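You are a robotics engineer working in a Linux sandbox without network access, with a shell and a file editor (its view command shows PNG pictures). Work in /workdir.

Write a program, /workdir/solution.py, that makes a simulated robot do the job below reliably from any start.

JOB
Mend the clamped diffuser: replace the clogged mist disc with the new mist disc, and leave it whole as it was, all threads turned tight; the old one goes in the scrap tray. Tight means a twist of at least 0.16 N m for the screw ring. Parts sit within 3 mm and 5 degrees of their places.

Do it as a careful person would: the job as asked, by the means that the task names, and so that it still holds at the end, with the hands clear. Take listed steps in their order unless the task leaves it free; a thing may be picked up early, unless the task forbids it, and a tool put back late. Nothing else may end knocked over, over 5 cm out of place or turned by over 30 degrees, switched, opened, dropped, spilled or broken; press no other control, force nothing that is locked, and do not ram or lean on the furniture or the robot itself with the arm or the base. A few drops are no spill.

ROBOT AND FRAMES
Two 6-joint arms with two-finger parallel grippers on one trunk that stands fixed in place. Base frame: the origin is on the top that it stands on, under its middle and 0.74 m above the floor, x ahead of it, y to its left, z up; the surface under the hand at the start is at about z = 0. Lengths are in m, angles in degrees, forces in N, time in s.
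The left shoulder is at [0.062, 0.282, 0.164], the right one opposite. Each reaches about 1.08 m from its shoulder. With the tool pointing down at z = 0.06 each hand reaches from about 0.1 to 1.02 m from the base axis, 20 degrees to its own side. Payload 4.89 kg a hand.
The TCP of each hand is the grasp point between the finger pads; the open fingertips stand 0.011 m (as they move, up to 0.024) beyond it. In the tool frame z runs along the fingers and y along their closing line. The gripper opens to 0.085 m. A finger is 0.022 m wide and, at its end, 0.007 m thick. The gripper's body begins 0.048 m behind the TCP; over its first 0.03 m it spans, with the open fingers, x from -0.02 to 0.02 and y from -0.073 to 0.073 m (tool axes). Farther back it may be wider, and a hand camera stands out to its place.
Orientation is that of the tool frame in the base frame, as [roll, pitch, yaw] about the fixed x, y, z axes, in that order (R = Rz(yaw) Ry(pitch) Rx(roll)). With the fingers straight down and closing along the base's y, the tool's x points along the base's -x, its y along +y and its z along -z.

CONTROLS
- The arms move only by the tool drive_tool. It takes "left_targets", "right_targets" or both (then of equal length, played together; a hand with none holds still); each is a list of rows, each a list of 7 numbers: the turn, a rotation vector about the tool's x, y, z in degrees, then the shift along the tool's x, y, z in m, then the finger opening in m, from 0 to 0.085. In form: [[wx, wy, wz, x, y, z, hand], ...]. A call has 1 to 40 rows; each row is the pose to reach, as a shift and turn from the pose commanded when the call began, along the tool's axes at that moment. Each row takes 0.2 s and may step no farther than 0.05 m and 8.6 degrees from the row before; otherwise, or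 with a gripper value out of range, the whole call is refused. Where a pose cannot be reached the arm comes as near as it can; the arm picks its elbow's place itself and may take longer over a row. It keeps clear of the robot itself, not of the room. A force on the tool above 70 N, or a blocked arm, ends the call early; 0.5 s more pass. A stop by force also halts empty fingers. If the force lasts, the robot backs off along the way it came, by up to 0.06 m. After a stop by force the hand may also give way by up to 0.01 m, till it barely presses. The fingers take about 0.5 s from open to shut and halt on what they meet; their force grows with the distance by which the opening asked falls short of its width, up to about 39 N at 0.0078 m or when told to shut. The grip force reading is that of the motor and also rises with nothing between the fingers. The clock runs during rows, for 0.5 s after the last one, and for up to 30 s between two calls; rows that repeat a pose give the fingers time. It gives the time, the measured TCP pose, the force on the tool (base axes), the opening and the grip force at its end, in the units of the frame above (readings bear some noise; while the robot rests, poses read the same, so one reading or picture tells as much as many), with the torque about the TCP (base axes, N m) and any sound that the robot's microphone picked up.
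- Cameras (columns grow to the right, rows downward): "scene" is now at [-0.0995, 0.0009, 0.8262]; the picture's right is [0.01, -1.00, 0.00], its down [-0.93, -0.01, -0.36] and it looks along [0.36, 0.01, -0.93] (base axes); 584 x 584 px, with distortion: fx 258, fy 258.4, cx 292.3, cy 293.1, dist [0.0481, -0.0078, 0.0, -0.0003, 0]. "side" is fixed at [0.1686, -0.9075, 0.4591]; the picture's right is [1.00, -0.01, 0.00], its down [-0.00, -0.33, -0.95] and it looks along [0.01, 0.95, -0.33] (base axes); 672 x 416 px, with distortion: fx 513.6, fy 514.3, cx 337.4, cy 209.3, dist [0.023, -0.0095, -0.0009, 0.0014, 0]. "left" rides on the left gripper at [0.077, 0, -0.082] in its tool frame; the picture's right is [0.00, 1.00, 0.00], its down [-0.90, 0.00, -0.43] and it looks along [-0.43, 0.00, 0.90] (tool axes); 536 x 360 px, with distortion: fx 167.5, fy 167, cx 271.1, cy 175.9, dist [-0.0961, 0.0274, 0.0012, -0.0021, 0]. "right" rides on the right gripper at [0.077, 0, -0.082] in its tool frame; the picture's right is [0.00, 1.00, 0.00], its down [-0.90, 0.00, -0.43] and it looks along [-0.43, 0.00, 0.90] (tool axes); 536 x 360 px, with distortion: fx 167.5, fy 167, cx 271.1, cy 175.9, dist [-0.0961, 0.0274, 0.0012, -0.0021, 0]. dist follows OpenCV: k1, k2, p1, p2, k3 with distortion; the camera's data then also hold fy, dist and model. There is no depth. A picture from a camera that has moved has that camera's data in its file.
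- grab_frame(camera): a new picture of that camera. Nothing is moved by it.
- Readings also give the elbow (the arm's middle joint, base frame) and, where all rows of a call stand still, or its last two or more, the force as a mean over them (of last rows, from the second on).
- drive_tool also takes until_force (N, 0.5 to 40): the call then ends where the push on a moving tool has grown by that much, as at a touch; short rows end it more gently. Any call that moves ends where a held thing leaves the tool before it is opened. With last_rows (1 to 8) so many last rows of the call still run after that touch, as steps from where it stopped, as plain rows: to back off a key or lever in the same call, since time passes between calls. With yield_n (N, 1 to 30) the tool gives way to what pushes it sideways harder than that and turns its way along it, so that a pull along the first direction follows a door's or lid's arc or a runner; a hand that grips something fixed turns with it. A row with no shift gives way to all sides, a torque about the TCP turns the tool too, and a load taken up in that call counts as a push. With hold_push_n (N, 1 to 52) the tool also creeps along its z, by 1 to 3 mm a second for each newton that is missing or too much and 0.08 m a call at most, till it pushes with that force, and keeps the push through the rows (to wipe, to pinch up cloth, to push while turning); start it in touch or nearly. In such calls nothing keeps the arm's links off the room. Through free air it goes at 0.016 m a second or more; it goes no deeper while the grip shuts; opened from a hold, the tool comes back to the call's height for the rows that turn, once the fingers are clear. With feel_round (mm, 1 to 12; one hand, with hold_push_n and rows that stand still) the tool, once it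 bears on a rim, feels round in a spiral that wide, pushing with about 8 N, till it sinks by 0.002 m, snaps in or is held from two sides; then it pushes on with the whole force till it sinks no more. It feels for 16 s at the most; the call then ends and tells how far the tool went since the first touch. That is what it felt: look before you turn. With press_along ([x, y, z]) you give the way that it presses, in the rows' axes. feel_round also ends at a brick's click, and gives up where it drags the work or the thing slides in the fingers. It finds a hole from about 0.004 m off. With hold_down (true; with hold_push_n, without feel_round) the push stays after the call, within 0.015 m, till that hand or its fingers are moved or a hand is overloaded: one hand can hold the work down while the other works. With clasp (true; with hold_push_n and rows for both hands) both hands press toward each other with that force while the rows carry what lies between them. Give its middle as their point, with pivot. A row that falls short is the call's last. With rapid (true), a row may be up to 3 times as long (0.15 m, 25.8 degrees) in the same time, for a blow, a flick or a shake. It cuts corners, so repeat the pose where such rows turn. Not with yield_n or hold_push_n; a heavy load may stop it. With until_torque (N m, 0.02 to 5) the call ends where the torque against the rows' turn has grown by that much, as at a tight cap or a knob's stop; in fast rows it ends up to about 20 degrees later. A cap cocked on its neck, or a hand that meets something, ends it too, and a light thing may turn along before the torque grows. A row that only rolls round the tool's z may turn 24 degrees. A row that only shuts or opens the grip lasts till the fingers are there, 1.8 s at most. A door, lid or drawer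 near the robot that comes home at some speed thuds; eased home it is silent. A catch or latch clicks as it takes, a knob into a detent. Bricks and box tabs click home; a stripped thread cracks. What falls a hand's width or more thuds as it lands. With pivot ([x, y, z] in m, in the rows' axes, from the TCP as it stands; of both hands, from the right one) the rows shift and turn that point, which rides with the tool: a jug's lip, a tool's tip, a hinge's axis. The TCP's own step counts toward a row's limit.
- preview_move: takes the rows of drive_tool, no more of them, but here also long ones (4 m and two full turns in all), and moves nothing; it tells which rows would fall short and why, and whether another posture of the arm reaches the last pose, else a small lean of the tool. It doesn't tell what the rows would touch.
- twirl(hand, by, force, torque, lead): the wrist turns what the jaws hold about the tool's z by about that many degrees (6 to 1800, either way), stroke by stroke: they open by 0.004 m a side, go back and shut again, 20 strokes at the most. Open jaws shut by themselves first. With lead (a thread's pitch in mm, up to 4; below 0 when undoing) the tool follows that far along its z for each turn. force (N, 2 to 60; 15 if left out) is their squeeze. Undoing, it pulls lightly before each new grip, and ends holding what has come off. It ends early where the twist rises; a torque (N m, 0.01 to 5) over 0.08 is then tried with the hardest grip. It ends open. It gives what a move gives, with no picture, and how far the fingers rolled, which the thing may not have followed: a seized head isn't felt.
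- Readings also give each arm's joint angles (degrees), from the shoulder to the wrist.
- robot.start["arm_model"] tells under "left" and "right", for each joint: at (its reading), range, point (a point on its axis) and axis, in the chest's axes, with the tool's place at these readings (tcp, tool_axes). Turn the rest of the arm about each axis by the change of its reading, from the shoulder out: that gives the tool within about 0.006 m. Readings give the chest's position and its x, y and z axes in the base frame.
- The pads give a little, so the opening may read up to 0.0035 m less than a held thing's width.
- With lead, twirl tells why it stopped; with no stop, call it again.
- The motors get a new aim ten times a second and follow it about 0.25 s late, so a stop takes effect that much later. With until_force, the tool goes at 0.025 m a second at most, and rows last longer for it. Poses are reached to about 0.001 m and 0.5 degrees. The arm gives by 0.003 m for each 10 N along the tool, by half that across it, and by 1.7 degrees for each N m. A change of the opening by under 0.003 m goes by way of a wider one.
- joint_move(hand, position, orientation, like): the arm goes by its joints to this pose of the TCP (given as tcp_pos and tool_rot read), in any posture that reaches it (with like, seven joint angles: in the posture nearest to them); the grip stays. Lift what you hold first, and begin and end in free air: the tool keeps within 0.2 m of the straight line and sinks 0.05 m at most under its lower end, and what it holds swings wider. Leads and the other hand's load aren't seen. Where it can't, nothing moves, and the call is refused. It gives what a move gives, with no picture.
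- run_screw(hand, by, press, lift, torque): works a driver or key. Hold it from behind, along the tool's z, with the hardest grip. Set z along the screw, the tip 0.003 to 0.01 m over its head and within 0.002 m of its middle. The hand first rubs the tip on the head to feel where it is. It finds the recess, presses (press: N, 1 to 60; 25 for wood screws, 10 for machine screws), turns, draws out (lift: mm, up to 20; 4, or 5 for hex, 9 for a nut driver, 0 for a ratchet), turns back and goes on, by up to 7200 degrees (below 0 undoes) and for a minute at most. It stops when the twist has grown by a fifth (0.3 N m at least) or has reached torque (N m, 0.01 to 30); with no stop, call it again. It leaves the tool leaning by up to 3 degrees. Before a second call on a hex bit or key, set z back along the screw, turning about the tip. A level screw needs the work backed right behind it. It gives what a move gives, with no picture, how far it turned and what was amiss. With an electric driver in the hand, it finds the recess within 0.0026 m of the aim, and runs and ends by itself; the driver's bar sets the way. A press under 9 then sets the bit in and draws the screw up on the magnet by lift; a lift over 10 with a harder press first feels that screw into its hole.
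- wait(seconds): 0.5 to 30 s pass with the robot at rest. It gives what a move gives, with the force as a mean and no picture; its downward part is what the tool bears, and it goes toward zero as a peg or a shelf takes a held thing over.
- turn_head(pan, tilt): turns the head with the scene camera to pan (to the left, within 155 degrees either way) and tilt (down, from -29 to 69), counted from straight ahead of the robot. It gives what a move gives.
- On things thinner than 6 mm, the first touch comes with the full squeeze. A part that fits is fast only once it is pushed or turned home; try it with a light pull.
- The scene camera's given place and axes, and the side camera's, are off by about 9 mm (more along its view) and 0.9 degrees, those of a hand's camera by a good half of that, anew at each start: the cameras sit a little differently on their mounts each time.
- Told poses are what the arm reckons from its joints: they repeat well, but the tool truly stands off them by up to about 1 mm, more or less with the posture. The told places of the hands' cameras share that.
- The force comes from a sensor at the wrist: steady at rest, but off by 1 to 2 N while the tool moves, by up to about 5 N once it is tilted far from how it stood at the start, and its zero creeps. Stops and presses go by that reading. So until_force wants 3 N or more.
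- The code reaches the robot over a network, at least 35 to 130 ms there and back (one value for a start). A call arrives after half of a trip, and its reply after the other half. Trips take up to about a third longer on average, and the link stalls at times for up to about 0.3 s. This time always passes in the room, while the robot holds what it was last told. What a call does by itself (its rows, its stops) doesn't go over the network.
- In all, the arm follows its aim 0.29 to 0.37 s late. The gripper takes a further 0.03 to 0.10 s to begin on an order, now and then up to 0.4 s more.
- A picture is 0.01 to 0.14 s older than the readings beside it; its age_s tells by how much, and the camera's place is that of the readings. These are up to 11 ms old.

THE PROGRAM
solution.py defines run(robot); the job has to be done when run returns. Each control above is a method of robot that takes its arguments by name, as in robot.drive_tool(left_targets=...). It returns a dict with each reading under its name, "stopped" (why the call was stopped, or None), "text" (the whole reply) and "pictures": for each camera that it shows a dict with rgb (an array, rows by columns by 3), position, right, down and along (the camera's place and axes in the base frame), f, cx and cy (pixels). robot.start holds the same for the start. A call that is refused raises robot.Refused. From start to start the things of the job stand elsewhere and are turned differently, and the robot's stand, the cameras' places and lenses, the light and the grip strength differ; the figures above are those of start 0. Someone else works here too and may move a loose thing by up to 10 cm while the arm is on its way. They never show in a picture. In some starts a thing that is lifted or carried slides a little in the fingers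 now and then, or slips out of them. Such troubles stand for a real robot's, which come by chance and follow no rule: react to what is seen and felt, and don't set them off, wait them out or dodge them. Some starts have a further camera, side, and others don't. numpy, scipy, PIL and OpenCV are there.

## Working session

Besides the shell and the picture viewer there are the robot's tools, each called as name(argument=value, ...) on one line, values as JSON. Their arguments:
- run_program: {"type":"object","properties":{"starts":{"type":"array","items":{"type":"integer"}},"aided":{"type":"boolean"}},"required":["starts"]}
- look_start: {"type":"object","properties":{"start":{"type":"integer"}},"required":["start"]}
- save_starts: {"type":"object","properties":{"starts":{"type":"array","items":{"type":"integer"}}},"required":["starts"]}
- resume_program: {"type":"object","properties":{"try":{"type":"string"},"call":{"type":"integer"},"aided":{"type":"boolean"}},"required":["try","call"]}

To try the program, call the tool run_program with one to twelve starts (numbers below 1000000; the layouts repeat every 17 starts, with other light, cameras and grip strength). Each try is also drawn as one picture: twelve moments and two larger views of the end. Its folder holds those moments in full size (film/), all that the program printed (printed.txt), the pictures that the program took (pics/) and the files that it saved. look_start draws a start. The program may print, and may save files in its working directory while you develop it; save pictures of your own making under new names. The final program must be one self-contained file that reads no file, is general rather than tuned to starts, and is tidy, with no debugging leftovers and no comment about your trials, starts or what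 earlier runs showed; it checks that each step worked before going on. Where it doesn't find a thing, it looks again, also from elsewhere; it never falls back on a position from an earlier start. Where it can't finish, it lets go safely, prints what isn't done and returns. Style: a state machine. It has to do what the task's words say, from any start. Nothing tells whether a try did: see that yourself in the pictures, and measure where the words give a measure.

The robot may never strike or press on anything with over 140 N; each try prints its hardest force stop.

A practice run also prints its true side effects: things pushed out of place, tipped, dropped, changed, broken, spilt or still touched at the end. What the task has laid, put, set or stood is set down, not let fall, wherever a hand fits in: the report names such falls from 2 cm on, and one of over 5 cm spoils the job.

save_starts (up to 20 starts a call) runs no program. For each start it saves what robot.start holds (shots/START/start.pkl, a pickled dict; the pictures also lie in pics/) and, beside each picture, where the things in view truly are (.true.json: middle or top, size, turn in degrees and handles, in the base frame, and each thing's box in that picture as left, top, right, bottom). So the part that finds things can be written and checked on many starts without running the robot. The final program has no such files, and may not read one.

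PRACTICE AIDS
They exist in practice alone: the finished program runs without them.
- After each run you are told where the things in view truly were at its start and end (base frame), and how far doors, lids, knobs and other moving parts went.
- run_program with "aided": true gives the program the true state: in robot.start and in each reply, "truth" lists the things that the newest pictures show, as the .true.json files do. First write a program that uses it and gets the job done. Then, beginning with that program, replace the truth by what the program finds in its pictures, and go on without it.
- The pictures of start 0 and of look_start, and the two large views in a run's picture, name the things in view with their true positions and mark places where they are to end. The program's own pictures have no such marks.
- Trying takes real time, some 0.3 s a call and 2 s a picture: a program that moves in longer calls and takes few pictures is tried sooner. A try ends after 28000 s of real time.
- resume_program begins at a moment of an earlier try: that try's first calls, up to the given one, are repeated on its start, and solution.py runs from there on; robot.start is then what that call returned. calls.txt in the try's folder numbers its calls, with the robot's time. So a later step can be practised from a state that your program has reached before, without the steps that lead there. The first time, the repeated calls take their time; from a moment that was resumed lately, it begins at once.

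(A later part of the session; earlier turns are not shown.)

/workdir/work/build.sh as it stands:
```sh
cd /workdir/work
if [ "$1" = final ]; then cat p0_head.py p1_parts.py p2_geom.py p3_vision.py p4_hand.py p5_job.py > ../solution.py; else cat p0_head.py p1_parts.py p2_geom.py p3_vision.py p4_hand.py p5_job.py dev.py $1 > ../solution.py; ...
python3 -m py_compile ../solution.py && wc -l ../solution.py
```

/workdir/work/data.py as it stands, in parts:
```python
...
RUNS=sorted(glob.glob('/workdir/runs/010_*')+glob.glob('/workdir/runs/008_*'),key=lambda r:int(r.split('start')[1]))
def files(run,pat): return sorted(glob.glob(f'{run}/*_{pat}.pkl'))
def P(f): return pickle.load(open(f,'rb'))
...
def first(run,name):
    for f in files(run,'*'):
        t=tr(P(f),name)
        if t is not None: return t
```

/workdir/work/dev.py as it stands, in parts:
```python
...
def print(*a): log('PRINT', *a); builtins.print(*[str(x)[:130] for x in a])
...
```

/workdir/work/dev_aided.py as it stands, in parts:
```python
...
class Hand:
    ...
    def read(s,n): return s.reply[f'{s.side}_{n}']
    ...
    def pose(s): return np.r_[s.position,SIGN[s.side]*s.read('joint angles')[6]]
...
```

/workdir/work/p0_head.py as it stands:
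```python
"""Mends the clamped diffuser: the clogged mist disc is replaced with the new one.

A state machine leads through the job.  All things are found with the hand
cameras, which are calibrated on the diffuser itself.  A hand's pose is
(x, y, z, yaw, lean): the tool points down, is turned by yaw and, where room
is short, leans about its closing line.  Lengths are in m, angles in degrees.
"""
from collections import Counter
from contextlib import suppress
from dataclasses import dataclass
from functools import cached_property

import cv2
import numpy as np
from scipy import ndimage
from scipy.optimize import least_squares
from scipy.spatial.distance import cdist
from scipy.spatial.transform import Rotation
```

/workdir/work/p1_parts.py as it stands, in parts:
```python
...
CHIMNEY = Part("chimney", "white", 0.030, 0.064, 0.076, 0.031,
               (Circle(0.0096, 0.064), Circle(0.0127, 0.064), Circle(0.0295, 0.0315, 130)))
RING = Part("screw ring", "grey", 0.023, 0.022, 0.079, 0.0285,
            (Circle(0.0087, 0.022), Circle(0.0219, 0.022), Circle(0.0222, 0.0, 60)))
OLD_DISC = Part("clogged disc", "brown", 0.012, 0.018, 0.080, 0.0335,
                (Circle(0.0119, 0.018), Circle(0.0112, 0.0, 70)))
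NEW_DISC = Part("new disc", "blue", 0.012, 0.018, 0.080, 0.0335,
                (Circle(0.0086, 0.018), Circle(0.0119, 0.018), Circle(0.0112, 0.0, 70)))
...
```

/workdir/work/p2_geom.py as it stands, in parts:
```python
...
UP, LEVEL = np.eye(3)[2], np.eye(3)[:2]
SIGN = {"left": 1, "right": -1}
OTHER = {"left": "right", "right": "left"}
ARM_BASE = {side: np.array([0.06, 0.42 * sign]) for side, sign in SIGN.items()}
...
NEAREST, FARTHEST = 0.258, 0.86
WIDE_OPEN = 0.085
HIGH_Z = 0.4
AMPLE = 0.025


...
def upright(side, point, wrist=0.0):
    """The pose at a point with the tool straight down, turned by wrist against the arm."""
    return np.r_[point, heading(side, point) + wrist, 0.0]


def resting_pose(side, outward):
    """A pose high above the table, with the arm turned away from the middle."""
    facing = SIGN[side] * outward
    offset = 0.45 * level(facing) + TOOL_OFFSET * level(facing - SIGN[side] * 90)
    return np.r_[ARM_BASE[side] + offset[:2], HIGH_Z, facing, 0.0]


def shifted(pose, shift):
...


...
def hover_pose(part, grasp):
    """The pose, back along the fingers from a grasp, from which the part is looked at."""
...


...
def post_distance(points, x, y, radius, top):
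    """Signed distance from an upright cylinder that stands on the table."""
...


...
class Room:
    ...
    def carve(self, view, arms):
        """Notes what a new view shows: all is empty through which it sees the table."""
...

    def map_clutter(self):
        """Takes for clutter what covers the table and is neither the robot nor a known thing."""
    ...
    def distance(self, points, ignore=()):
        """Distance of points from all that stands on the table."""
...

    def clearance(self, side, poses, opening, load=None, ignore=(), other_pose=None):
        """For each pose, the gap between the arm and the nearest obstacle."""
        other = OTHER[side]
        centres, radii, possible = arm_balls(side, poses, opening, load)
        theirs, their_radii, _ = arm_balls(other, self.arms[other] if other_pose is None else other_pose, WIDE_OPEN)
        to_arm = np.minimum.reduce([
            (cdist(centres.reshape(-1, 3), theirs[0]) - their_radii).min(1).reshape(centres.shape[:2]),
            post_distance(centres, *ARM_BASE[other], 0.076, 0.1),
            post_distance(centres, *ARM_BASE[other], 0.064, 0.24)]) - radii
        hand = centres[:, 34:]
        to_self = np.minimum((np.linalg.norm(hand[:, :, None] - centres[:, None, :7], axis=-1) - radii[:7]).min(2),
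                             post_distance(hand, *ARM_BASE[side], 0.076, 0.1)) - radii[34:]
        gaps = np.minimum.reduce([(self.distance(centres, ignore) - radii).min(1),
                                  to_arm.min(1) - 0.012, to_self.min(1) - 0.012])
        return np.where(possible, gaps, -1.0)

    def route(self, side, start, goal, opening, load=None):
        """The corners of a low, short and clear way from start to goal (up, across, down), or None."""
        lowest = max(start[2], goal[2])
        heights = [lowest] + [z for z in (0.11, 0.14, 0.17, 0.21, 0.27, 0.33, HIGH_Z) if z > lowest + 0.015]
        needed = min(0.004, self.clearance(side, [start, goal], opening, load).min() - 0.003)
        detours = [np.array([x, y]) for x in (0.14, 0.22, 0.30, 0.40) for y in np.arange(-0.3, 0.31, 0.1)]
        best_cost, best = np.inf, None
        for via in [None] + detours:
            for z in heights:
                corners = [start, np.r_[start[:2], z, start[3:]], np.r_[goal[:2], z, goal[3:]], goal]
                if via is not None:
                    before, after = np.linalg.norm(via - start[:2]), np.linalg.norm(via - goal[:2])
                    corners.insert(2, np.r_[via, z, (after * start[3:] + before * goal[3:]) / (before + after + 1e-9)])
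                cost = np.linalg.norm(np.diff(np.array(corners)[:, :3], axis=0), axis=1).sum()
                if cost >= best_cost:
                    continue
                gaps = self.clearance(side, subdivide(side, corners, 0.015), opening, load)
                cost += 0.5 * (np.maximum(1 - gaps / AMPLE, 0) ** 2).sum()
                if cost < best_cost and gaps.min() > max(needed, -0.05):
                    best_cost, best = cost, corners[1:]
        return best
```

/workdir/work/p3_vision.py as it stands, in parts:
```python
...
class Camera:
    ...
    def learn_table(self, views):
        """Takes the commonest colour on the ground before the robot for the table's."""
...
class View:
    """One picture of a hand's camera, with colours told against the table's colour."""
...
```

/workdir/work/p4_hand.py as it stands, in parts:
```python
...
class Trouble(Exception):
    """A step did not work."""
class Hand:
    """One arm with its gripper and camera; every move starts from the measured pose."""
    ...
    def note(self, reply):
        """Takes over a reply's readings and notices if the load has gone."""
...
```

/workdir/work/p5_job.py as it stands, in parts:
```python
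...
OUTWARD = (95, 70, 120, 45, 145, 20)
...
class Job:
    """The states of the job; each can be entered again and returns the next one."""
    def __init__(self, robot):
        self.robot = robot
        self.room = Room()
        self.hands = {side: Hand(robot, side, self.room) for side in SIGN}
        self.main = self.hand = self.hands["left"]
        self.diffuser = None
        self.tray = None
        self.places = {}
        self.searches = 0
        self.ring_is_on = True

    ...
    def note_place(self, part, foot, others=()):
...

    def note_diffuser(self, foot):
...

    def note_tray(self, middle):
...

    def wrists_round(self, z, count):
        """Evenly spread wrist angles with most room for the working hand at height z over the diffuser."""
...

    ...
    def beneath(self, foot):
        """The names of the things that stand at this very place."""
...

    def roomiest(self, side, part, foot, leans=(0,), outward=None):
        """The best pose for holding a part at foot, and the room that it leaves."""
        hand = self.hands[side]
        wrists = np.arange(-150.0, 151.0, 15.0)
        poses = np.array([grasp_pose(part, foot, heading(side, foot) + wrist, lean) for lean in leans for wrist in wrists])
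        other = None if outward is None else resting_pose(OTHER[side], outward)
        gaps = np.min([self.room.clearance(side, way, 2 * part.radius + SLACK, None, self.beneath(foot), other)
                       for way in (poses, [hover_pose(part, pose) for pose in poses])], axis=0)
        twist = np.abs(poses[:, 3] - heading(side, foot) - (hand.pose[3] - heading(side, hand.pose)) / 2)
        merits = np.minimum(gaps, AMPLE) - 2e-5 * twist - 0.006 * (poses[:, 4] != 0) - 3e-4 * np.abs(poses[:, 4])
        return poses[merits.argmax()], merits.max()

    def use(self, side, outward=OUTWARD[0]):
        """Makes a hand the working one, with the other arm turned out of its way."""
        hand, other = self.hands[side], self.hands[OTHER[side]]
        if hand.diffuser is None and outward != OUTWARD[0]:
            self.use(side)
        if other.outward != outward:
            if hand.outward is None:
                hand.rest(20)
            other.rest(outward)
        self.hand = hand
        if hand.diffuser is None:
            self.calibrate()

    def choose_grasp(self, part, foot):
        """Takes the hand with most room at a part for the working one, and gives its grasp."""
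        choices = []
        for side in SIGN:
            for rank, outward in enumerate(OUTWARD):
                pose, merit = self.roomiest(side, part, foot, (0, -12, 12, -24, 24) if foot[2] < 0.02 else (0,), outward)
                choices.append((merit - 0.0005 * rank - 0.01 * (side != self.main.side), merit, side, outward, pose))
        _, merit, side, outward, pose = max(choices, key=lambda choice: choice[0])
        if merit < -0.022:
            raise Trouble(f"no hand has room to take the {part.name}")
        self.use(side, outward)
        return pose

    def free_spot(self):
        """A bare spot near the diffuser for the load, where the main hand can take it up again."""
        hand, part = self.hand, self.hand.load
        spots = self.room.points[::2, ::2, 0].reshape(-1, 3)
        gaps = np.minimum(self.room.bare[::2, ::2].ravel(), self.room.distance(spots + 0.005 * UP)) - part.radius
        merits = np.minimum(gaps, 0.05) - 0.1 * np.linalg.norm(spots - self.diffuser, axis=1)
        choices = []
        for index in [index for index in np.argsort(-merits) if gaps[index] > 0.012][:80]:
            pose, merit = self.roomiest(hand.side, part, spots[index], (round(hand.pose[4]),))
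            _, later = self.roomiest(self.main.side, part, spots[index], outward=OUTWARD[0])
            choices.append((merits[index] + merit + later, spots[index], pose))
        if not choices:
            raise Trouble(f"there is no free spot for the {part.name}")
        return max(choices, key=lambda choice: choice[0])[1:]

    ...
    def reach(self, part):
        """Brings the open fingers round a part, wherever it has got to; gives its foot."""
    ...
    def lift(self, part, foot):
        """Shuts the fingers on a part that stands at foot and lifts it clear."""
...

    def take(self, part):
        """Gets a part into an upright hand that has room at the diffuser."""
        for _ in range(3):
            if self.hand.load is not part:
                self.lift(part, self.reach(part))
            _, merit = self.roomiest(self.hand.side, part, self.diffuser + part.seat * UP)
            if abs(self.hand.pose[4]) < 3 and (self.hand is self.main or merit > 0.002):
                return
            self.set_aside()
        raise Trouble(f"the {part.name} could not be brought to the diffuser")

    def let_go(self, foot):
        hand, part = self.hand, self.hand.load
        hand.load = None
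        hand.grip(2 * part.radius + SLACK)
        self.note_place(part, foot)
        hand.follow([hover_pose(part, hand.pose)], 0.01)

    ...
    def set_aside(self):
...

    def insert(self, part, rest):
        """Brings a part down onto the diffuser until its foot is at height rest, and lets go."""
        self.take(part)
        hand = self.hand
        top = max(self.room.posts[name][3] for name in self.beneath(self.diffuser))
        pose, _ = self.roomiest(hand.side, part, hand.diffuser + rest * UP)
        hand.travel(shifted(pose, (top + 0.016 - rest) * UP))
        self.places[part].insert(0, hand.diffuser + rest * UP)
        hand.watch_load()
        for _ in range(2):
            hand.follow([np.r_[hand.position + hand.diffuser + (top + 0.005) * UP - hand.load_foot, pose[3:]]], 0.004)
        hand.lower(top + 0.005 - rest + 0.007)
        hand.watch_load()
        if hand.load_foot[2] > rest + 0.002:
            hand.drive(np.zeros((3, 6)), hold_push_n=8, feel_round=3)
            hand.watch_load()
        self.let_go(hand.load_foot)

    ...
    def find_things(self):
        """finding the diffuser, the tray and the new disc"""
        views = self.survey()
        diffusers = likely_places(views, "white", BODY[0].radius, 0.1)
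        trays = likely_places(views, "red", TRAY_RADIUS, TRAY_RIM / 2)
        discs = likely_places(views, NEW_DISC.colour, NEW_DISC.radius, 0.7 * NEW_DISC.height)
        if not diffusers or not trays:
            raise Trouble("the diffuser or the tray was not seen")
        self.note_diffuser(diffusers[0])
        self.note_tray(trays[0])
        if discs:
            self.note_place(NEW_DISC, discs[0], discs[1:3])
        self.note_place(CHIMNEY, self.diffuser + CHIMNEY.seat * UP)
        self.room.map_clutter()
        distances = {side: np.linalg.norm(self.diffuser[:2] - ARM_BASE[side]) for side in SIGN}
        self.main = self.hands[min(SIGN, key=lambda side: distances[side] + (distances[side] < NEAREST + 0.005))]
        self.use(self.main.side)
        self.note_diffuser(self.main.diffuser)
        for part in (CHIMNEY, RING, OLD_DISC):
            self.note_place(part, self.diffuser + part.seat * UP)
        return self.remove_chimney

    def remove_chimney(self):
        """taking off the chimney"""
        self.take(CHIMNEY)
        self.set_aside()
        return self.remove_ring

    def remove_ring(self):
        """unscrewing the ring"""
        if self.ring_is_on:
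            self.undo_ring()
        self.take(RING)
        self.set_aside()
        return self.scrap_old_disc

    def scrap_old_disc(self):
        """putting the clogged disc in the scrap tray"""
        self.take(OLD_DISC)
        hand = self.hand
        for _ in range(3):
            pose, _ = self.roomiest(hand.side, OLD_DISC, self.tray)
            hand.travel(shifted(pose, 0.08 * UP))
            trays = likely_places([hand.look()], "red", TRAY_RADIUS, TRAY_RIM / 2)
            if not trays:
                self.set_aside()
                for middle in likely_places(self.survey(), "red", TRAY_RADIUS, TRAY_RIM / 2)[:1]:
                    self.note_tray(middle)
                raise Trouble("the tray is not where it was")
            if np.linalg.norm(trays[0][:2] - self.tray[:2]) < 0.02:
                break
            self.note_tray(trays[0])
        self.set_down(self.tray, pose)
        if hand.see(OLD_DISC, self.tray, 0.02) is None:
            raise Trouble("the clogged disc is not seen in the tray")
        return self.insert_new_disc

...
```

```bash
cd /workdir/work; cat > dry.py <<'E'
from data import *
import time,sys
exec(''.join(open(f).read() for f in ('p0_head.py','p1_parts.py','p2_geom.py','p3_vision.py','p4_hand.py','p5_job.py')))
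np.set_printoptions(precision=3,suppress=True,linewidth=220)
class Stub:
    Refused=KeyError
    def __init__(s,i): s.start=P(f'/workdir/shots/{i}/start.pkl')
def travel(self,goal):
    t=time.time(); c=self.room.route(self.side,self.pose,goal,self.opening,self.load)
    if c is None: raise Trouble(f'no way {self.side} {self.pose} {goal}')
    if len(c)>3 or time.time()-t>1: print('      route',len(c),c[1],'%.1fs'%(time.time()-t))
    self.outward=None; self.pose=goal; self.position=goal[:3]; self.room.arms[self.side]=goal
Hand.travel=travel
def cal(self):
    w=self.wrists_round(0.18,4); h=self.hand
    h.travel(upright(h.side,self.diffuser+0.25*UP))
    g=self.room.clearance(h.side,[upright(h.side,self.diffuser+0.18*UP,x) for x in w],WIDE_OPEN,ignore=self.beneath(self.diffuser))
    print('   cal',h.side,w,g.min().round(3))
    for x in w: h.travel(upright(h.side,self.diffuser+0.18*UP,x))
    h.diffuser=self.diffuser
Job.calibrate=cal
def setup(run):
    job=Job(Stub(int(run.split('start')[1]))); views=[]
    for s,h in job.hands.items():
        ds=[P(f) for f in files(run,'survey?')]; ds=[d for d in ds if d['side']==s]; vs=[View(d['pic'],h.camera) for d in ds]; h.camera.learn_table(vs)
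        for v,d in zip(vs,ds):
            h.note(d['read']); job.room.carve(v,{s:h.pose,OTHER[s]:resting_pose(OTHER[s],20 if s=='left' else 95)})
        views+=vs
    for s,h in job.hands.items(): h.pose=job.room.arms[s]=resting_pose(s,95); h.outward=95
    X=first(run,'diffuser chimney')*[1,1,0]; job.note_diffuser(X); job.note_tray(first(run,'scrap tray')*[1,1,0]); D=first(run,'mist disc')*[1,1,0]; job.note_place(NEW_DISC,D); job.note_place(CHIMNEY,X+0.076*UP); job.room.map_clutter()
    job.main=job.hands['left' if X[1]>0 else 'right']; job.note_place(RING,X+0.079*UP); job.note_place(OLD_DISC,X+0.08*UP)
    return job,X,D
if __name__=='__main__':
  for run in RUNS:
    job,X,D=setup(run); print(run[-7:],X[:2],D[:2]); o=''
    try:
        job.use(job.main.side)
        for part in (CHIMNEY,RING,OLD_DISC):
            t=time.time(); p=job.choose_grasp(part,X+part.seat*UP); h=job.hand; o+=f' {part.name} {h.side[0]} m{job.roomiest(h.side,part,X+part.seat*UP)[1]:.3f}'
            h.travel(shifted(p,0.04*UP)); h.load=part; job.room.posts.pop(part.name)
            if part is OLD_DISC: f=job.tray; p,m=job.roomiest(h.side,part,f); o+=f' tray m{m:.3f}'
            else: f,p=job.free_spot(); o+=f' ->{f[:2]}'
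            h.travel(shifted(p,0.016*UP)); h.load=None; job.note_place(part,f); h.travel(hover_pose(part,p))
        p=job.choose_grasp(NEW_DISC,D); h=job.hand; h.opening=0.042; h.travel(hover_pose(NEW_DISC,p))
        o+=f' NEW {h.side} out{job.hands[OTHER[h.side]].outward} {p[3:]} gap{job.room.clearance(h.side,p,0.042,ignore=["new disc"])[0]:.3f} at seat {job.roomiest(h.side,NEW_DISC,X+0.08*UP)[1]:.3f}'
    except Trouble as e: o+=' TROUBLE '+str(e)
    print('  ',o)
E
time python3 dry.py
```

```text
_start1 [0.12 0.05] [0.211 0.233]
   cal left [-135.  -45.   45.  135.] 0.057
      route 3 [  0.17   -0.23    0.153 -53.667   0.   ] 1.1s
      route 4 [  0.22    0.1     0.11  -27.402   8.642] 0.1s
    chimney l m0.025 ->[0.26 0.12] screw ring l m0.024 ->[0.   0.14] clogged disc l m0.024 tray m0.025 NEW left out95 [-17.196  12.   ] gap0.037 at seat 0.024
_start2 [0.12 0.15] [0.03  0.195]
   cal left [-135.  -45.   45.  135.] 0.094
      route 3 [  0.17   -0.13    0.153 -64.868   0.   ] 1.0s
   cal right [-135.  -45.   45.  135.] 0.086
    chimney l m0.025 ->[-0.02  0.12] screw ring l m0.025 ->[0.2  0.02] clogged disc l m0.025 tray m0.009 NEW right out95 [170.223   0.   ] gap0.017 at seat 0.025
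_start3 [0.07 0.1 ] [0.063 0.298]
   cal left [-135.  -45.   45.  135.] 0.036
      route 3 [  0.12  -0.18   0.21 -71.45   0.  ] 1.5s
      route 3 [  0.12  -0.18   0.11 -71.45   0.  ] 1.4s
   cal right [-140.  -50.   40.  130.] 0.025
    chimney l m0.024 ->[-0.06  0.18] screw ring l m0.025 ->[0.2  0.18] clogged disc l m0.025 tray m-0.045 NEW right out95 [ 64.005 -24.   ] gap0.017 at seat 0.025
_start4 [ 0.08 -0.15] [ 0.264 -0.387]
      route 4 [ 0.3   -0.2    0.4   19.085  0.   ] 0.4s
   cal right [-135.  -45.   45.  135.] -0.015
      route 3 [  0.08   -0.15    0.18  101.098   0.   ] 1.1s
      route 3 [  0.08   -0.15    0.18  191.098   0.   ] 1.1s
      route 4 [  0.3    -0.2     0.4   121.016   0.   ] 0.3s
   cal left [-140.  -50.   40.  130.] 0.029
      route 4 [  0.14    0.1     0.153 -70.344   0.   ] 1.2s
    chimney l m0.025 ->[ 0.24 -0.14] screw ring l m0.025 ->[ 0.2  -0.04] clogged disc l m0.025 tray m0.025 NEW right out95 [13.765 12.   ] gap0.029 at seat -0.015
_start5 [0.07 0.15] [0.133 0.311]
   cal left [-135.  -45.   45.  135.] 0.027
      route 4 [  0.14   -0.2     0.17  -71.842   0.   ] 1.2s
      route 3 [ -0.02   -0.18    0.067 -84.805   0.   ] 2.1s
      route 4 [  0.14   -0.2     0.153 -76.509   0.   ] 1.3s
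      route 3 [  0.12   -0.13    0.27  -69.758   0.   ] 1.3s
      route 3 [  0.12   -0.13    0.14  -69.758   0.   ] 1.5s
   cal right [-135.  -45.   45.  135.] 0.047
    chimney l m0.025 ->[-0.08  0.12] screw ring l m0.025 ->[-0.02 -0.18] clogged disc l m0.025 tray m-0.050 NEW right out95 [ 43.787 -24.   ] gap-0.007 at seat 0.025
_start6 [0.12 0.05] [0.221 0.249]
   cal left [-135.  -45.   45.  135.] 0.036
      route 4 [  0.14    0.1     0.147 -11.076   0.   ] 0.0s
      route 4 [0.14 0.1  0.17 3.51 0.  ] 0.1s
      route 4 [ 0.14   0.1    0.153 -5.565  0.   ] 0.0s
      route 3 [  0.17   -0.23    0.153 -53.667   0.   ] 1.3s
      route 3 [  0.17   -0.23    0.11  -53.667   0.   ] 1.1s
      route 3 [ 0.232  0.25   0.33   3.063 12.   ] 1.6s
    chimney l m0.025 ->[0.   0.16] screw ring l m0.024 ->[0.16 0.18] clogged disc l m0.025 tray m-0.008 NEW left out95 [ 3.063 12.   ] gap0.025 at seat 0.024
_start7 [0.12 0.15] [0.181 0.289]
   cal left [-135.  -45.   45.  135.] 0.085
      route 3 [  0.17   -0.13    0.153 -64.868   0.   ] 1.2s
      route 4 [  0.22    0.1     0.11  -61.227  13.851] 0.2s
    chimney l m0.025 ->[-0.02  0.12] screw ring l m0.025 ->[0.18 0.02] clogged disc l m0.025 tray m-0.009 NEW left out95 [-58.56  24.  ] gap0.032 at seat 0.025
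_start8 [0.12 0.05] [0.108 0.187]
   cal left [-135.  -45.   45.  135.] 0.057
      route 4 [  0.14    0.1     0.147 -11.076   0.   ] 0.0s
    chimney l m0.025 ->[0.   0.16] screw ring l m0.024 ->[0.22 0.16] clogged disc l m0.024 tray m0.014 NEW left out95 [-44.077  12.   ] gap0.035 at seat 0.024
_start9 [ 0.13 -0.1 ] [ 0.219 -0.151]
      route 4 [ 0.4   -0.2    0.4   11.216  0.   ] 0.4s
   cal right [-135.  -45.   45.  135.] -0.02
      route 4 [  0.22   -0.1     0.25  -13.986   0.   ] 0.8s
      route 4 [  0.22   -0.1     0.18  -36.486   0.   ] 0.7s
      route 4 [ 0.22  -0.1    0.18  53.514  0.   ] 0.8s
      route 4 [  0.22   -0.1     0.18  143.514   0.   ] 0.6s
      route 4 [  0.4    -0.2     0.4   107.766   0.   ] 0.3s
   cal left [-135.  -45.   45.  135.] 0.064
    chimney l m0.025 ->[ 0.28 -0.08] screw ring l m0.025 ->[ 0.28 -0.22] clogged disc l m0.025 tray m-1.000 TROUBLE no way left [  0.13   -0.1     0.153 -67.537   0.   ] [  0.08    0.18    0.053 -51.429   0.   ]
start10 [0.07 0.1 ] [0.076 0.237]
   cal left [-135.  -45.   45.  135.] 0.036
      route 4 [  0.14    0.      0.17  -66.681   0.   ] 1.4s
   cal right [-140.  -50.   40.  130.] 0.025
    chimney l m0.024 ->[-0.06  0.18] screw ring l m0.025 ->[0.22 0.1 ] clogged disc l m0.025 tray m0.025 NEW right out95 [61.84  0.  ] gap0.026 at seat 0.025
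start11 [0.12 0.15] [0.207 0.1  ]
   cal left [-135.  -45.   45.  135.] 0.094
      route 3 [  0.17   -0.13    0.153 -64.868   0.   ] 1.1s
    chimney l m0.025 ->[0.26 0.22] screw ring l m0.025 ->[0.18 0.02] clogged disc l m0.025 tray m0.025 NEW left out95 [-42.961   0.   ] gap0.018 at seat 0.025
start12 [0.07 0.1 ] [0.171 0.174]
   cal left [-135.  -45.   45.  135.] 0.036
      route 4 [  0.22    0.2     0.33  -33.289   0.   ] 0.5s
      route 4 [  0.14    0.      0.17  -81.681   0.   ] 1.4s
      route 4 [  0.14    0.      0.11  -68.481   0.   ] 1.4s
    chimney l m0.024 ->[-0.06  0.18] screw ring l m0.025 ->[0.28 0.28] clogged disc l m0.025 tray m0.024 NEW left out95 [-50.945   0.   ] gap0.015 at seat 0.025
start13 [0.12 0.05] [0.063 0.273]
   cal left [-135.  -45.   45.  135.] 0.057
      route 4 [  0.14    0.1     0.147 -11.076   0.   ] 0.0s
   cal right [-135.  -45.   45.  135.] 0.034
    chimney l m0.025 ->[0.   0.16] screw ring l m0.024 ->[0.2  0.18] clogged disc l m0.024 tray m0.001 NEW right out95 [138.603 -12.   ] gap0.026 at seat 0.024
start14 [0.12 0.05] [0.154 0.218]
   cal left [-135.  -45.   45.  135.] 0.057
      route 4 [  0.14    0.1     0.147 -11.076   0.   ] 0.0s
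      route 3 [  0.17   -0.23    0.153 -53.667   0.   ] 1.3s
      route 4 [  0.22    0.1     0.11  -45.952   8.739] 0.2s
    chimney l m0.025 ->[0.   0.16] screw ring l m0.024 ->[0.22 0.16] clogged disc l m0.024 tray m0.014 NEW left out95 [-43.072  12.   ] gap0.027 at seat 0.024
start15 [0.12 0.05] [0.01  0.231]
   cal left [-135.  -45.   45.  135.] 0.057
      route 3 [  0.17   -0.23    0.153 -53.667   0.   ] 1.4s
   cal right [-135.  -45.   45.  135.] 0.034
    chimney l m0.025 ->[0.26 0.12] screw ring l m0.024 ->[0.   0.14] clogged disc l m0.024 tray m0.025 NEW right out95 [82.549  0.   ] gap0.048 at seat 0.025
start16 [0.12 0.05] [0.243 0.233]
   cal left [-135.  -45.   45.  135.] 0.057
      route 3 [  0.17   -0.23    0.153 -53.667   0.   ] 1.1s
      route 4 [  0.22    0.1     0.11  -26.001   0.   ] 0.1s
    chimney l m0.025 ->[0.26 0.12] screw ring l m0.024 ->[0.   0.14] clogged disc l m0.024 tray m0.025 NEW left out95 [-14.813   0.   ] gap0.035 at seat 0.024
real	1m55.292s
user	2m3.090s
sys	0m1.801s
```

```bash
cd /workdir/work; python3 - <<'E'
s=open('p2_geom.py').read()
s=s.replace('''        hand = centres[:, 34:]
        to_self = np.minimum((np.linalg.norm(hand[:, :, None] - centres[:, None, :7], axis=-1) - radii[:7]).min(2),
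                             post_distance(hand, *ARM_BASE[side], 0.076, 0.1)) - radii[34:]
        gaps = np.minimum.reduce([(self.distance(centres, ignore) - radii).min(1),
                                  to_arm.min(1) - 0.012, to_self.min(1) - 0.012])
''','''        hand, upper = centres[:, HAND_BALLS], centres[:, UPPER_BALLS]
        to_self = np.minimum((np.linalg.norm(hand[:, :, None] - upper[:, None], axis=-1) - radii[UPPER_BALLS]).min(2),
                             post_distance(hand, *ARM_BASE[side], 0.076, 0.1)) - radii[HAND_BALLS]
        to_things = self.distance(centres[:, LOWER_BALLS], ignore) - radii[LOWER_BALLS]
        gaps = np.minimum.reduce([to_things.min(1), to_arm.min(1) - SELF_GUARD, to_self.min(1) - SELF_GUARD])
''')
s=s.replace("AMPLE = 0.025\n","AMPLE, SELF_GUARD = 0.025, 0.012\nUPPER_BALLS, LOWER_BALLS, HAND_BALLS = slice(12), slice(12, None), slice(34, None)\n")
s=s.replace('''        needed = min(0.004, self.clearance(side, [start, goal], opening, load).min() - 0.003)
''','''        at_ends = self.clearance(side, [start, goal], opening, load).min()
        needed, wanted = np.clip(at_ends - 0.003, -0.05, 0.004), np.clip(at_ends, 0.012, AMPLE)
''').replace("1 - gaps / AMPLE","1 - gaps / wanted").replace("gaps.min() > max(needed, -0.05)","gaps.min() > needed")
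open('p2_geom.py','w').write(s)
s=open('p5_job.py').read()
s=s.replace("- 0.006 * (poses[:, 4] != 0) - 3e-4 * np.abs(poses[:, 4])\n        return poses[merits.argmax()], merits.max()","- 0.008 * (poses[:, 4] != 0) - 3e-4 * np.abs(poses[:, 4])\n        return poses[merits.argmax()], merits.max()")
s=s.replace("0.01 * (side != self.main.side)","0.007 * (side != self.favoured)")
s=s.replace("        self.main = self.hand = self.hands[\"left\"]\n","        self.hand = self.hands[\"left\"]\n        self.favoured = \"left\"\n")
s=s.replace("where the main hand can take it up again","where the favoured hand can take it up again").replace("self.roomiest(self.main.side, part, spots[index], outward=OUTWARD[0])","self.roomiest(self.favoured, part, spots[index], outward=OUTWARD[0])")
s=s.replace("merits = np.minimum(gaps, 0.05) - 0.1 * np.linalg.norm(spots - self.diffuser, axis=1)","merits = np.minimum(gaps, 0.045) - 0.12 * np.linalg.norm(spots - self.diffuser, axis=1)")
a=s.index("    def take(self"); b=s.index("    def let_go")
s=s[:a]+'''    def take(self, part, goal):
        """Gets a part into an upright hand that has room at goal, setting it down in between if need be."""
        self.favour(part, goal)
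        for _ in range(3):
            if self.hand.load is not part:
                self.lift(part, self.reach(part))
            side = self.hand.side
            if abs(self.hand.pose[4]) < 3 and (side == self.favoured or self.roomiest(side, part, goal)[1] > 0.002):
                return
            self.set_aside()
        raise Trouble(f"the {part.name} could not be brought to its place")

'''+s[b:]
s=s.replace('''    def use(self, side''','''    def favour(self, part, goal):
        """Favours the hand with more room for a part at goal, or else the one nearer to the diffuser."""
        self.favoured = max(SIGN, key=lambda side: self.roomiest(side, part, goal, outward=OUTWARD[0])[1]
                            + 0.007 * (SIGN[side] * self.diffuser[1] > 0))

    def use(self, side''')
s=s.replace('''        distances = {side: np.linalg.norm(self.diffuser[:2] - ARM_BASE[side]) for side in SIGN}
        self.main = self.hands[min(SIGN, key=lambda side: distances[side] + (distances[side] < NEAREST + 0.005))]
        self.use(self.main.side)
        self.note_diffuser(self.main.diffuser)
''','''        self.favour(CHIMNEY, self.diffuser + CHIMNEY.seat * UP)
        self.use(self.favoured)
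        self.note_diffuser(self.hand.diffuser)
''')
s=s.replace("        self.take(part)\n","        self.take(part, self.diffuser + rest * UP)\n").replace("self.take(CHIMNEY)","self.take(CHIMNEY, self.diffuser + CHIMNEY.seat * UP)").replace("self.take(RING)","self.take(RING, self.diffuser + RING.seat * UP)").replace("self.take(OLD_DISC)","self.take(OLD_DISC, self.tray)")
open('p5_job.py','w').write(s)
E
sed -i "s/job.main=job.hands\['left' if X\[1\]>0 else 'right'\]/job.favour(CHIMNEY,X+0.076*UP)/; s/job.main.side/job.favoured/" dry.py; python3 dry.py | grep -v "route\|cal "; sh build.sh
```

```text
_start1 [0.12 0.05] [0.211 0.233]
    chimney l m0.025 ->[0.26 0.1 ] screw ring l m0.024 ->[0.   0.14] clogged disc l m0.024 tray m0.025 NEW left out95 [-17.196  12.   ] gap0.040 at seat 0.024
_start2 [0.12 0.15] [0.03  0.195]
    chimney l m0.025 ->[-0.02  0.12] screw ring l m0.025 ->[0.24 0.22] clogged disc l m0.025 tray m0.009 NEW right out95 [170.223   0.   ] gap0.017 at seat 0.025
_start3 [0.07 0.1 ] [0.063 0.298]
    chimney l m0.024 ->[-0.06  0.18] screw ring l m0.025 ->[0.2  0.16] clogged disc l m0.025 tray m-0.045 NEW right out95 [ 64.005 -24.   ] gap0.017 at seat 0.025
_start4 [ 0.08 -0.15] [ 0.264 -0.387]
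    chimney r m0.025 ->[ 0.22 -0.1 ] screw ring r m0.025 ->[ 0.22 -0.2 ] clogged disc r m0.025 tray m-0.019 NEW left out145 [-66.55   0.  ] gap0.042 at seat 0.025
_start5 [0.07 0.15] [0.133 0.311]
    chimney l m0.025 ->[-0.08  0.14] screw ring l m0.025 ->[0.18 0.1 ] clogged disc l m0.025 TROUBLE no way left [  0.18    0.1     0.067 -46.359   0.   ] [  0.07    0.15    0.153 -58.146   0.   ]
_start6 [0.12 0.05] [0.221 0.249]
    chimney l m0.025 ->[0.   0.14] screw ring l m0.024 ->[0.16 0.18] clogged disc l m0.025 tray m-0.008 NEW left out95 [ 3.063 12.   ] gap0.025 at seat 0.024
_start7 [0.12 0.15] [0.181 0.289]
    chimney l m0.025 ->[-0.02  0.12] screw ring l m0.025 ->[0.18 0.02] clogged disc l m0.025 tray m-0.009 NEW left out95 [-58.56  24.  ] gap0.032 at seat 0.025
_start8 [0.12 0.05] [0.108 0.187]
    chimney l m0.025 ->[0.   0.14] screw ring l m0.024 ->[0.22 0.16] clogged disc l m0.024 tray m0.014 NEW right out95 [57.765  0.   ] gap0.036 at seat 0.025
_start9 [ 0.13 -0.1 ] [ 0.219 -0.151]
    chimney r m0.025 ->[0.18 0.04] screw ring r m0.025 ->[ 0.26 -0.04] clogged disc r m0.025 tray m0.025 NEW right out95 [-10.98   0.  ] gap0.018 at seat 0.025
start10 [0.07 0.1 ] [0.076 0.237]
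    chimney l m0.024 ->[0.22 0.1 ] screw ring l m0.025 ->[-0.06  0.16] clogged disc l m0.025 tray m0.025 NEW right out95 [61.84  0.  ] gap0.026 at seat 0.025
start11 [0.12 0.15] [0.207 0.1  ]
    chimney l m0.025 ->[0.26 0.22] screw ring l m0.025 ->[-0.02  0.16] clogged disc l m0.025 tray m0.025 NEW left out95 [-42.961   0.   ] gap0.018 at seat 0.025
start12 [0.07 0.1 ] [0.171 0.174]
    chimney l m0.024 ->[-0.06  0.18] screw ring l m0.025 ->[0.2  0.08] clogged disc l m0.025 tray m0.024 NEW left out95 [-35.945   0.   ] gap0.015 at seat 0.025
start13 [0.12 0.05] [0.063 0.273]
    chimney l m0.025 ->[0.   0.16] screw ring l m0.024 ->[0.2  0.18] clogged disc l m0.024 tray m0.001 NEW right out95 [138.603 -12.   ] gap0.026 at seat 0.024
start14 [0.12 0.05] [0.154 0.218]
    chimney l m0.025 ->[0.   0.16] screw ring l m0.024 ->[0.22 0.16] clogged disc l m0.024 tray m0.014 NEW right out95 [69.626  0.   ] gap0.020 at seat 0.025
start15 [0.12 0.05] [0.01  0.231]
    chimney l m0.025 ->[0.22 0.16] screw ring l m0.024 ->[0.26 0.06] clogged disc l m0.024 tray m0.025 NEW right out95 [82.549  0.   ] gap0.048 at seat 0.025
start16 [0.12 0.05] [0.243 0.233]
    chimney l m0.025 ->[0.26 0.1 ] screw ring l m0.024 ->[0.02 0.16] clogged disc l m0.024 tray m0.025 NEW left out95 [-14.813   0.   ] gap0.041 at seat 0.024
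1134 ../solution.py
```

run_program(starts=[0,3,4,5], aided=true)

```text
start 0: the program ran to its end; ended at 716 s after 439 calls; force stops 0; side effects: none; picture: runs/013_start0/film.png
truly, at the start (base frame, m): mist disc middle [0.049, 0.184, 0.009], turned -109.0 degrees; diffuser chimney middle [0.12, 0.05, 0.108], turned -90.0 degrees; scrap tray top [0.17, -0.23, 0.004], turned -94.0 degrees; kitchen roll middle [0.51, 0.36, 0.115], turned -50.0 degrees; leaflet middle [0.377, -0.037, 0.133], turned -88.0 degrees
truly, at the end (base frame, m): mist disc middle [0.049, 0.184, 0.009], turned -109.0 degrees; screw ring middle [0.12, -0.099, 0.011], turned -97.0 degrees; diffuser chimney middle [0.179, 0.18, 0.032], turned -93.0 degrees; clogged mist disc middle [0.12, 0.05, 0.089], turned -90.0 degrees; scrap tray top [0.17, -0.23, 0.004], turned -94.0 degrees; kitchen roll middle [0.51, 0.36, 0.115], turned -50.0 degrees; bean tin middle [0.1, -1.07, 0.025], turned -82.0 degrees
While putting the clogged disc in the scrap tray: the clogged disc was not found.
While putting the clogged disc in the scrap tray: the clogged disc was not found.
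While putting the clogged disc in the scrap tray: the clogged disc was not found.
While putting the clogged disc in the scrap tray: the clogged disc was not found.
While putting the clogged disc in the scrap tray: the clogged disc was not found.
While putting the clogged disc in the scrap tray: the clogged disc was not found.
Not done: putting the clogged disc in the scrap tray; putting in the new disc; setting the ring on its thread; tightening the ring

start 3: the program ran to its end; ended at 583 s after 183 calls; force stops 0; side effects: none; picture: runs/013_start3/film.png
truly, at the start (base frame, m): mist disc middle [0.063, 0.298, 0.009], turned -77.0 degrees; screw ring middle [0.07, 0.1, 0.09], turned -90.0 degrees; diffuser chimney middle [0.07, 0.1, 0.108], turned -90.0 degrees; clogged mist disc middle [0.07, 0.1, 0.089], turned -90.0 degrees; scrap tray top [0.12, -0.18, 0.004], turned -94.0 degrees; kitchen roll middle [0.46, 0.41, 0.115], turned -50.0 degrees; leaflet middle [0.339, 0.022, 0.133], turned -105.0 degrees
truly, at the end (base frame, m): mist disc middle [0.07, 0.1, 0.089], turned -115.0 degrees; screw ring middle [0.07, 0.1, 0.09], turned -45.0 degrees; diffuser chimney middle [0.07, 0.1, 0.108], turned -90.0 degrees; clogged mist disc middle [0.125, -0.177, 0.013], turned -104.0 degrees; scrap tray top [0.12, -0.18, 0.004], turned -94.0 degrees; kitchen roll middle [0.46, 0.41, 0.115], turned -50.0 degrees; bean tin middle [0.05, -1.02, 0.025], turned -82.0 degrees
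The diffuser is mended.

start 4: the program ran to its end; ended at 618 s after 202 calls; force stops 0; side effects: none; picture: runs/013_start4/film.png
truly, at the start (base frame, m): mist disc middle [0.264, -0.387, 0.009], turned 28.0 degrees; screw ring middle [0.08, -0.15, 0.09], turned 90.0 degrees; diffuser chimney middle [0.08, -0.15, 0.108], turned 90.0 degrees; clogged mist disc middle [0.08, -0.15, 0.089], turned 90.0 degrees; scrap tray top [0.03, 0.13, 0.004], turned 86.0 degrees
truly, at the end (base frame, m): mist disc middle [0.264, -0.387, 0.009], turned 28.0 degrees; screw ring middle [0.22, -0.2, 0.011], turned 114.0 degrees; diffuser chimney middle [0.22, -0.099, 0.032], turned 46.0 degrees; clogged mist disc middle [0.028, 0.132, 0.013], turned 96.0 degrees; scrap tray top [0.03, 0.13, 0.004], turned 86.0 degrees; scrap tray middle [0.03, 0.13, 0.013], turned 86.0 degrees; leaflet middle [-0.166, -0.044, 0.133], turned 89.0 degrees
While putting in the new disc: the left arm did not get through.
While putting in the new disc: the left arm did not get through.
While putting in the new disc: the left arm did not get through.
While putting in the new disc: the left arm did not get through.
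While putting in the new disc: the left arm did not get through.
While putting in the new disc: the left arm did not get through.
Not done: putting in the new disc; setting the ring on its thread; tightening the ring; putting back the chimney.

start 5: the program ran to its end; ended at 2072 s after 766 calls; force stops 0; side effects: none; picture: runs/013_start5/film.png
truly, at the start (base frame, m): screw ring middle [0.07, 0.15, 0.09], turned -90.0 degrees; diffuser chimney middle [0.07, 0.15, 0.108], turned -90.0 degrees; clogged mist disc middle [0.07, 0.15, 0.089], turned -90.0 degrees; scrap tray top [0.12, -0.13, 0.004], turned -94.0 degrees; kitchen roll middle [0.46, 0.46, 0.115], turned -50.0 degrees
truly, at the end (base frame, m): mist disc middle [0.133, 0.311, 0.009], turned -174.0 degrees; screw ring middle [-0.06, 0.08, 0.011], turned -107.0 degrees; diffuser chimney middle [-0.081, 0.16, 0.032], turned -153.0 degrees; clogged mist disc middle [0.07, 0.15, 0.089], turned -90.0 degrees; scrap tray top [0.12, -0.13, 0.004], turned -94.0 degrees; kitchen roll middle [0.46, 0.46, 0.115], turned -50.0 degrees; bean tin middle [0.05, -0.97, 0.025], turned -82.0 degrees
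While putting the clogged disc in the scrap tray: the left arm has no clear way.
While putting the clogged disc in the scrap tray: the clogged disc was not found.
While putting the clogged disc in the scrap tray: the clogged disc was not found.
While putting the clogged disc in the scrap tray: the clogged disc was not found.
While putting the clogged disc in the scrap tray: the clogged disc was not found.
While putting the clogged disc in the scrap tray: the clogged disc was not found.
Not done: putting the clogged disc in the scrap tray; putting in the new disc; setting the ring on its thread; tightening the ring
```

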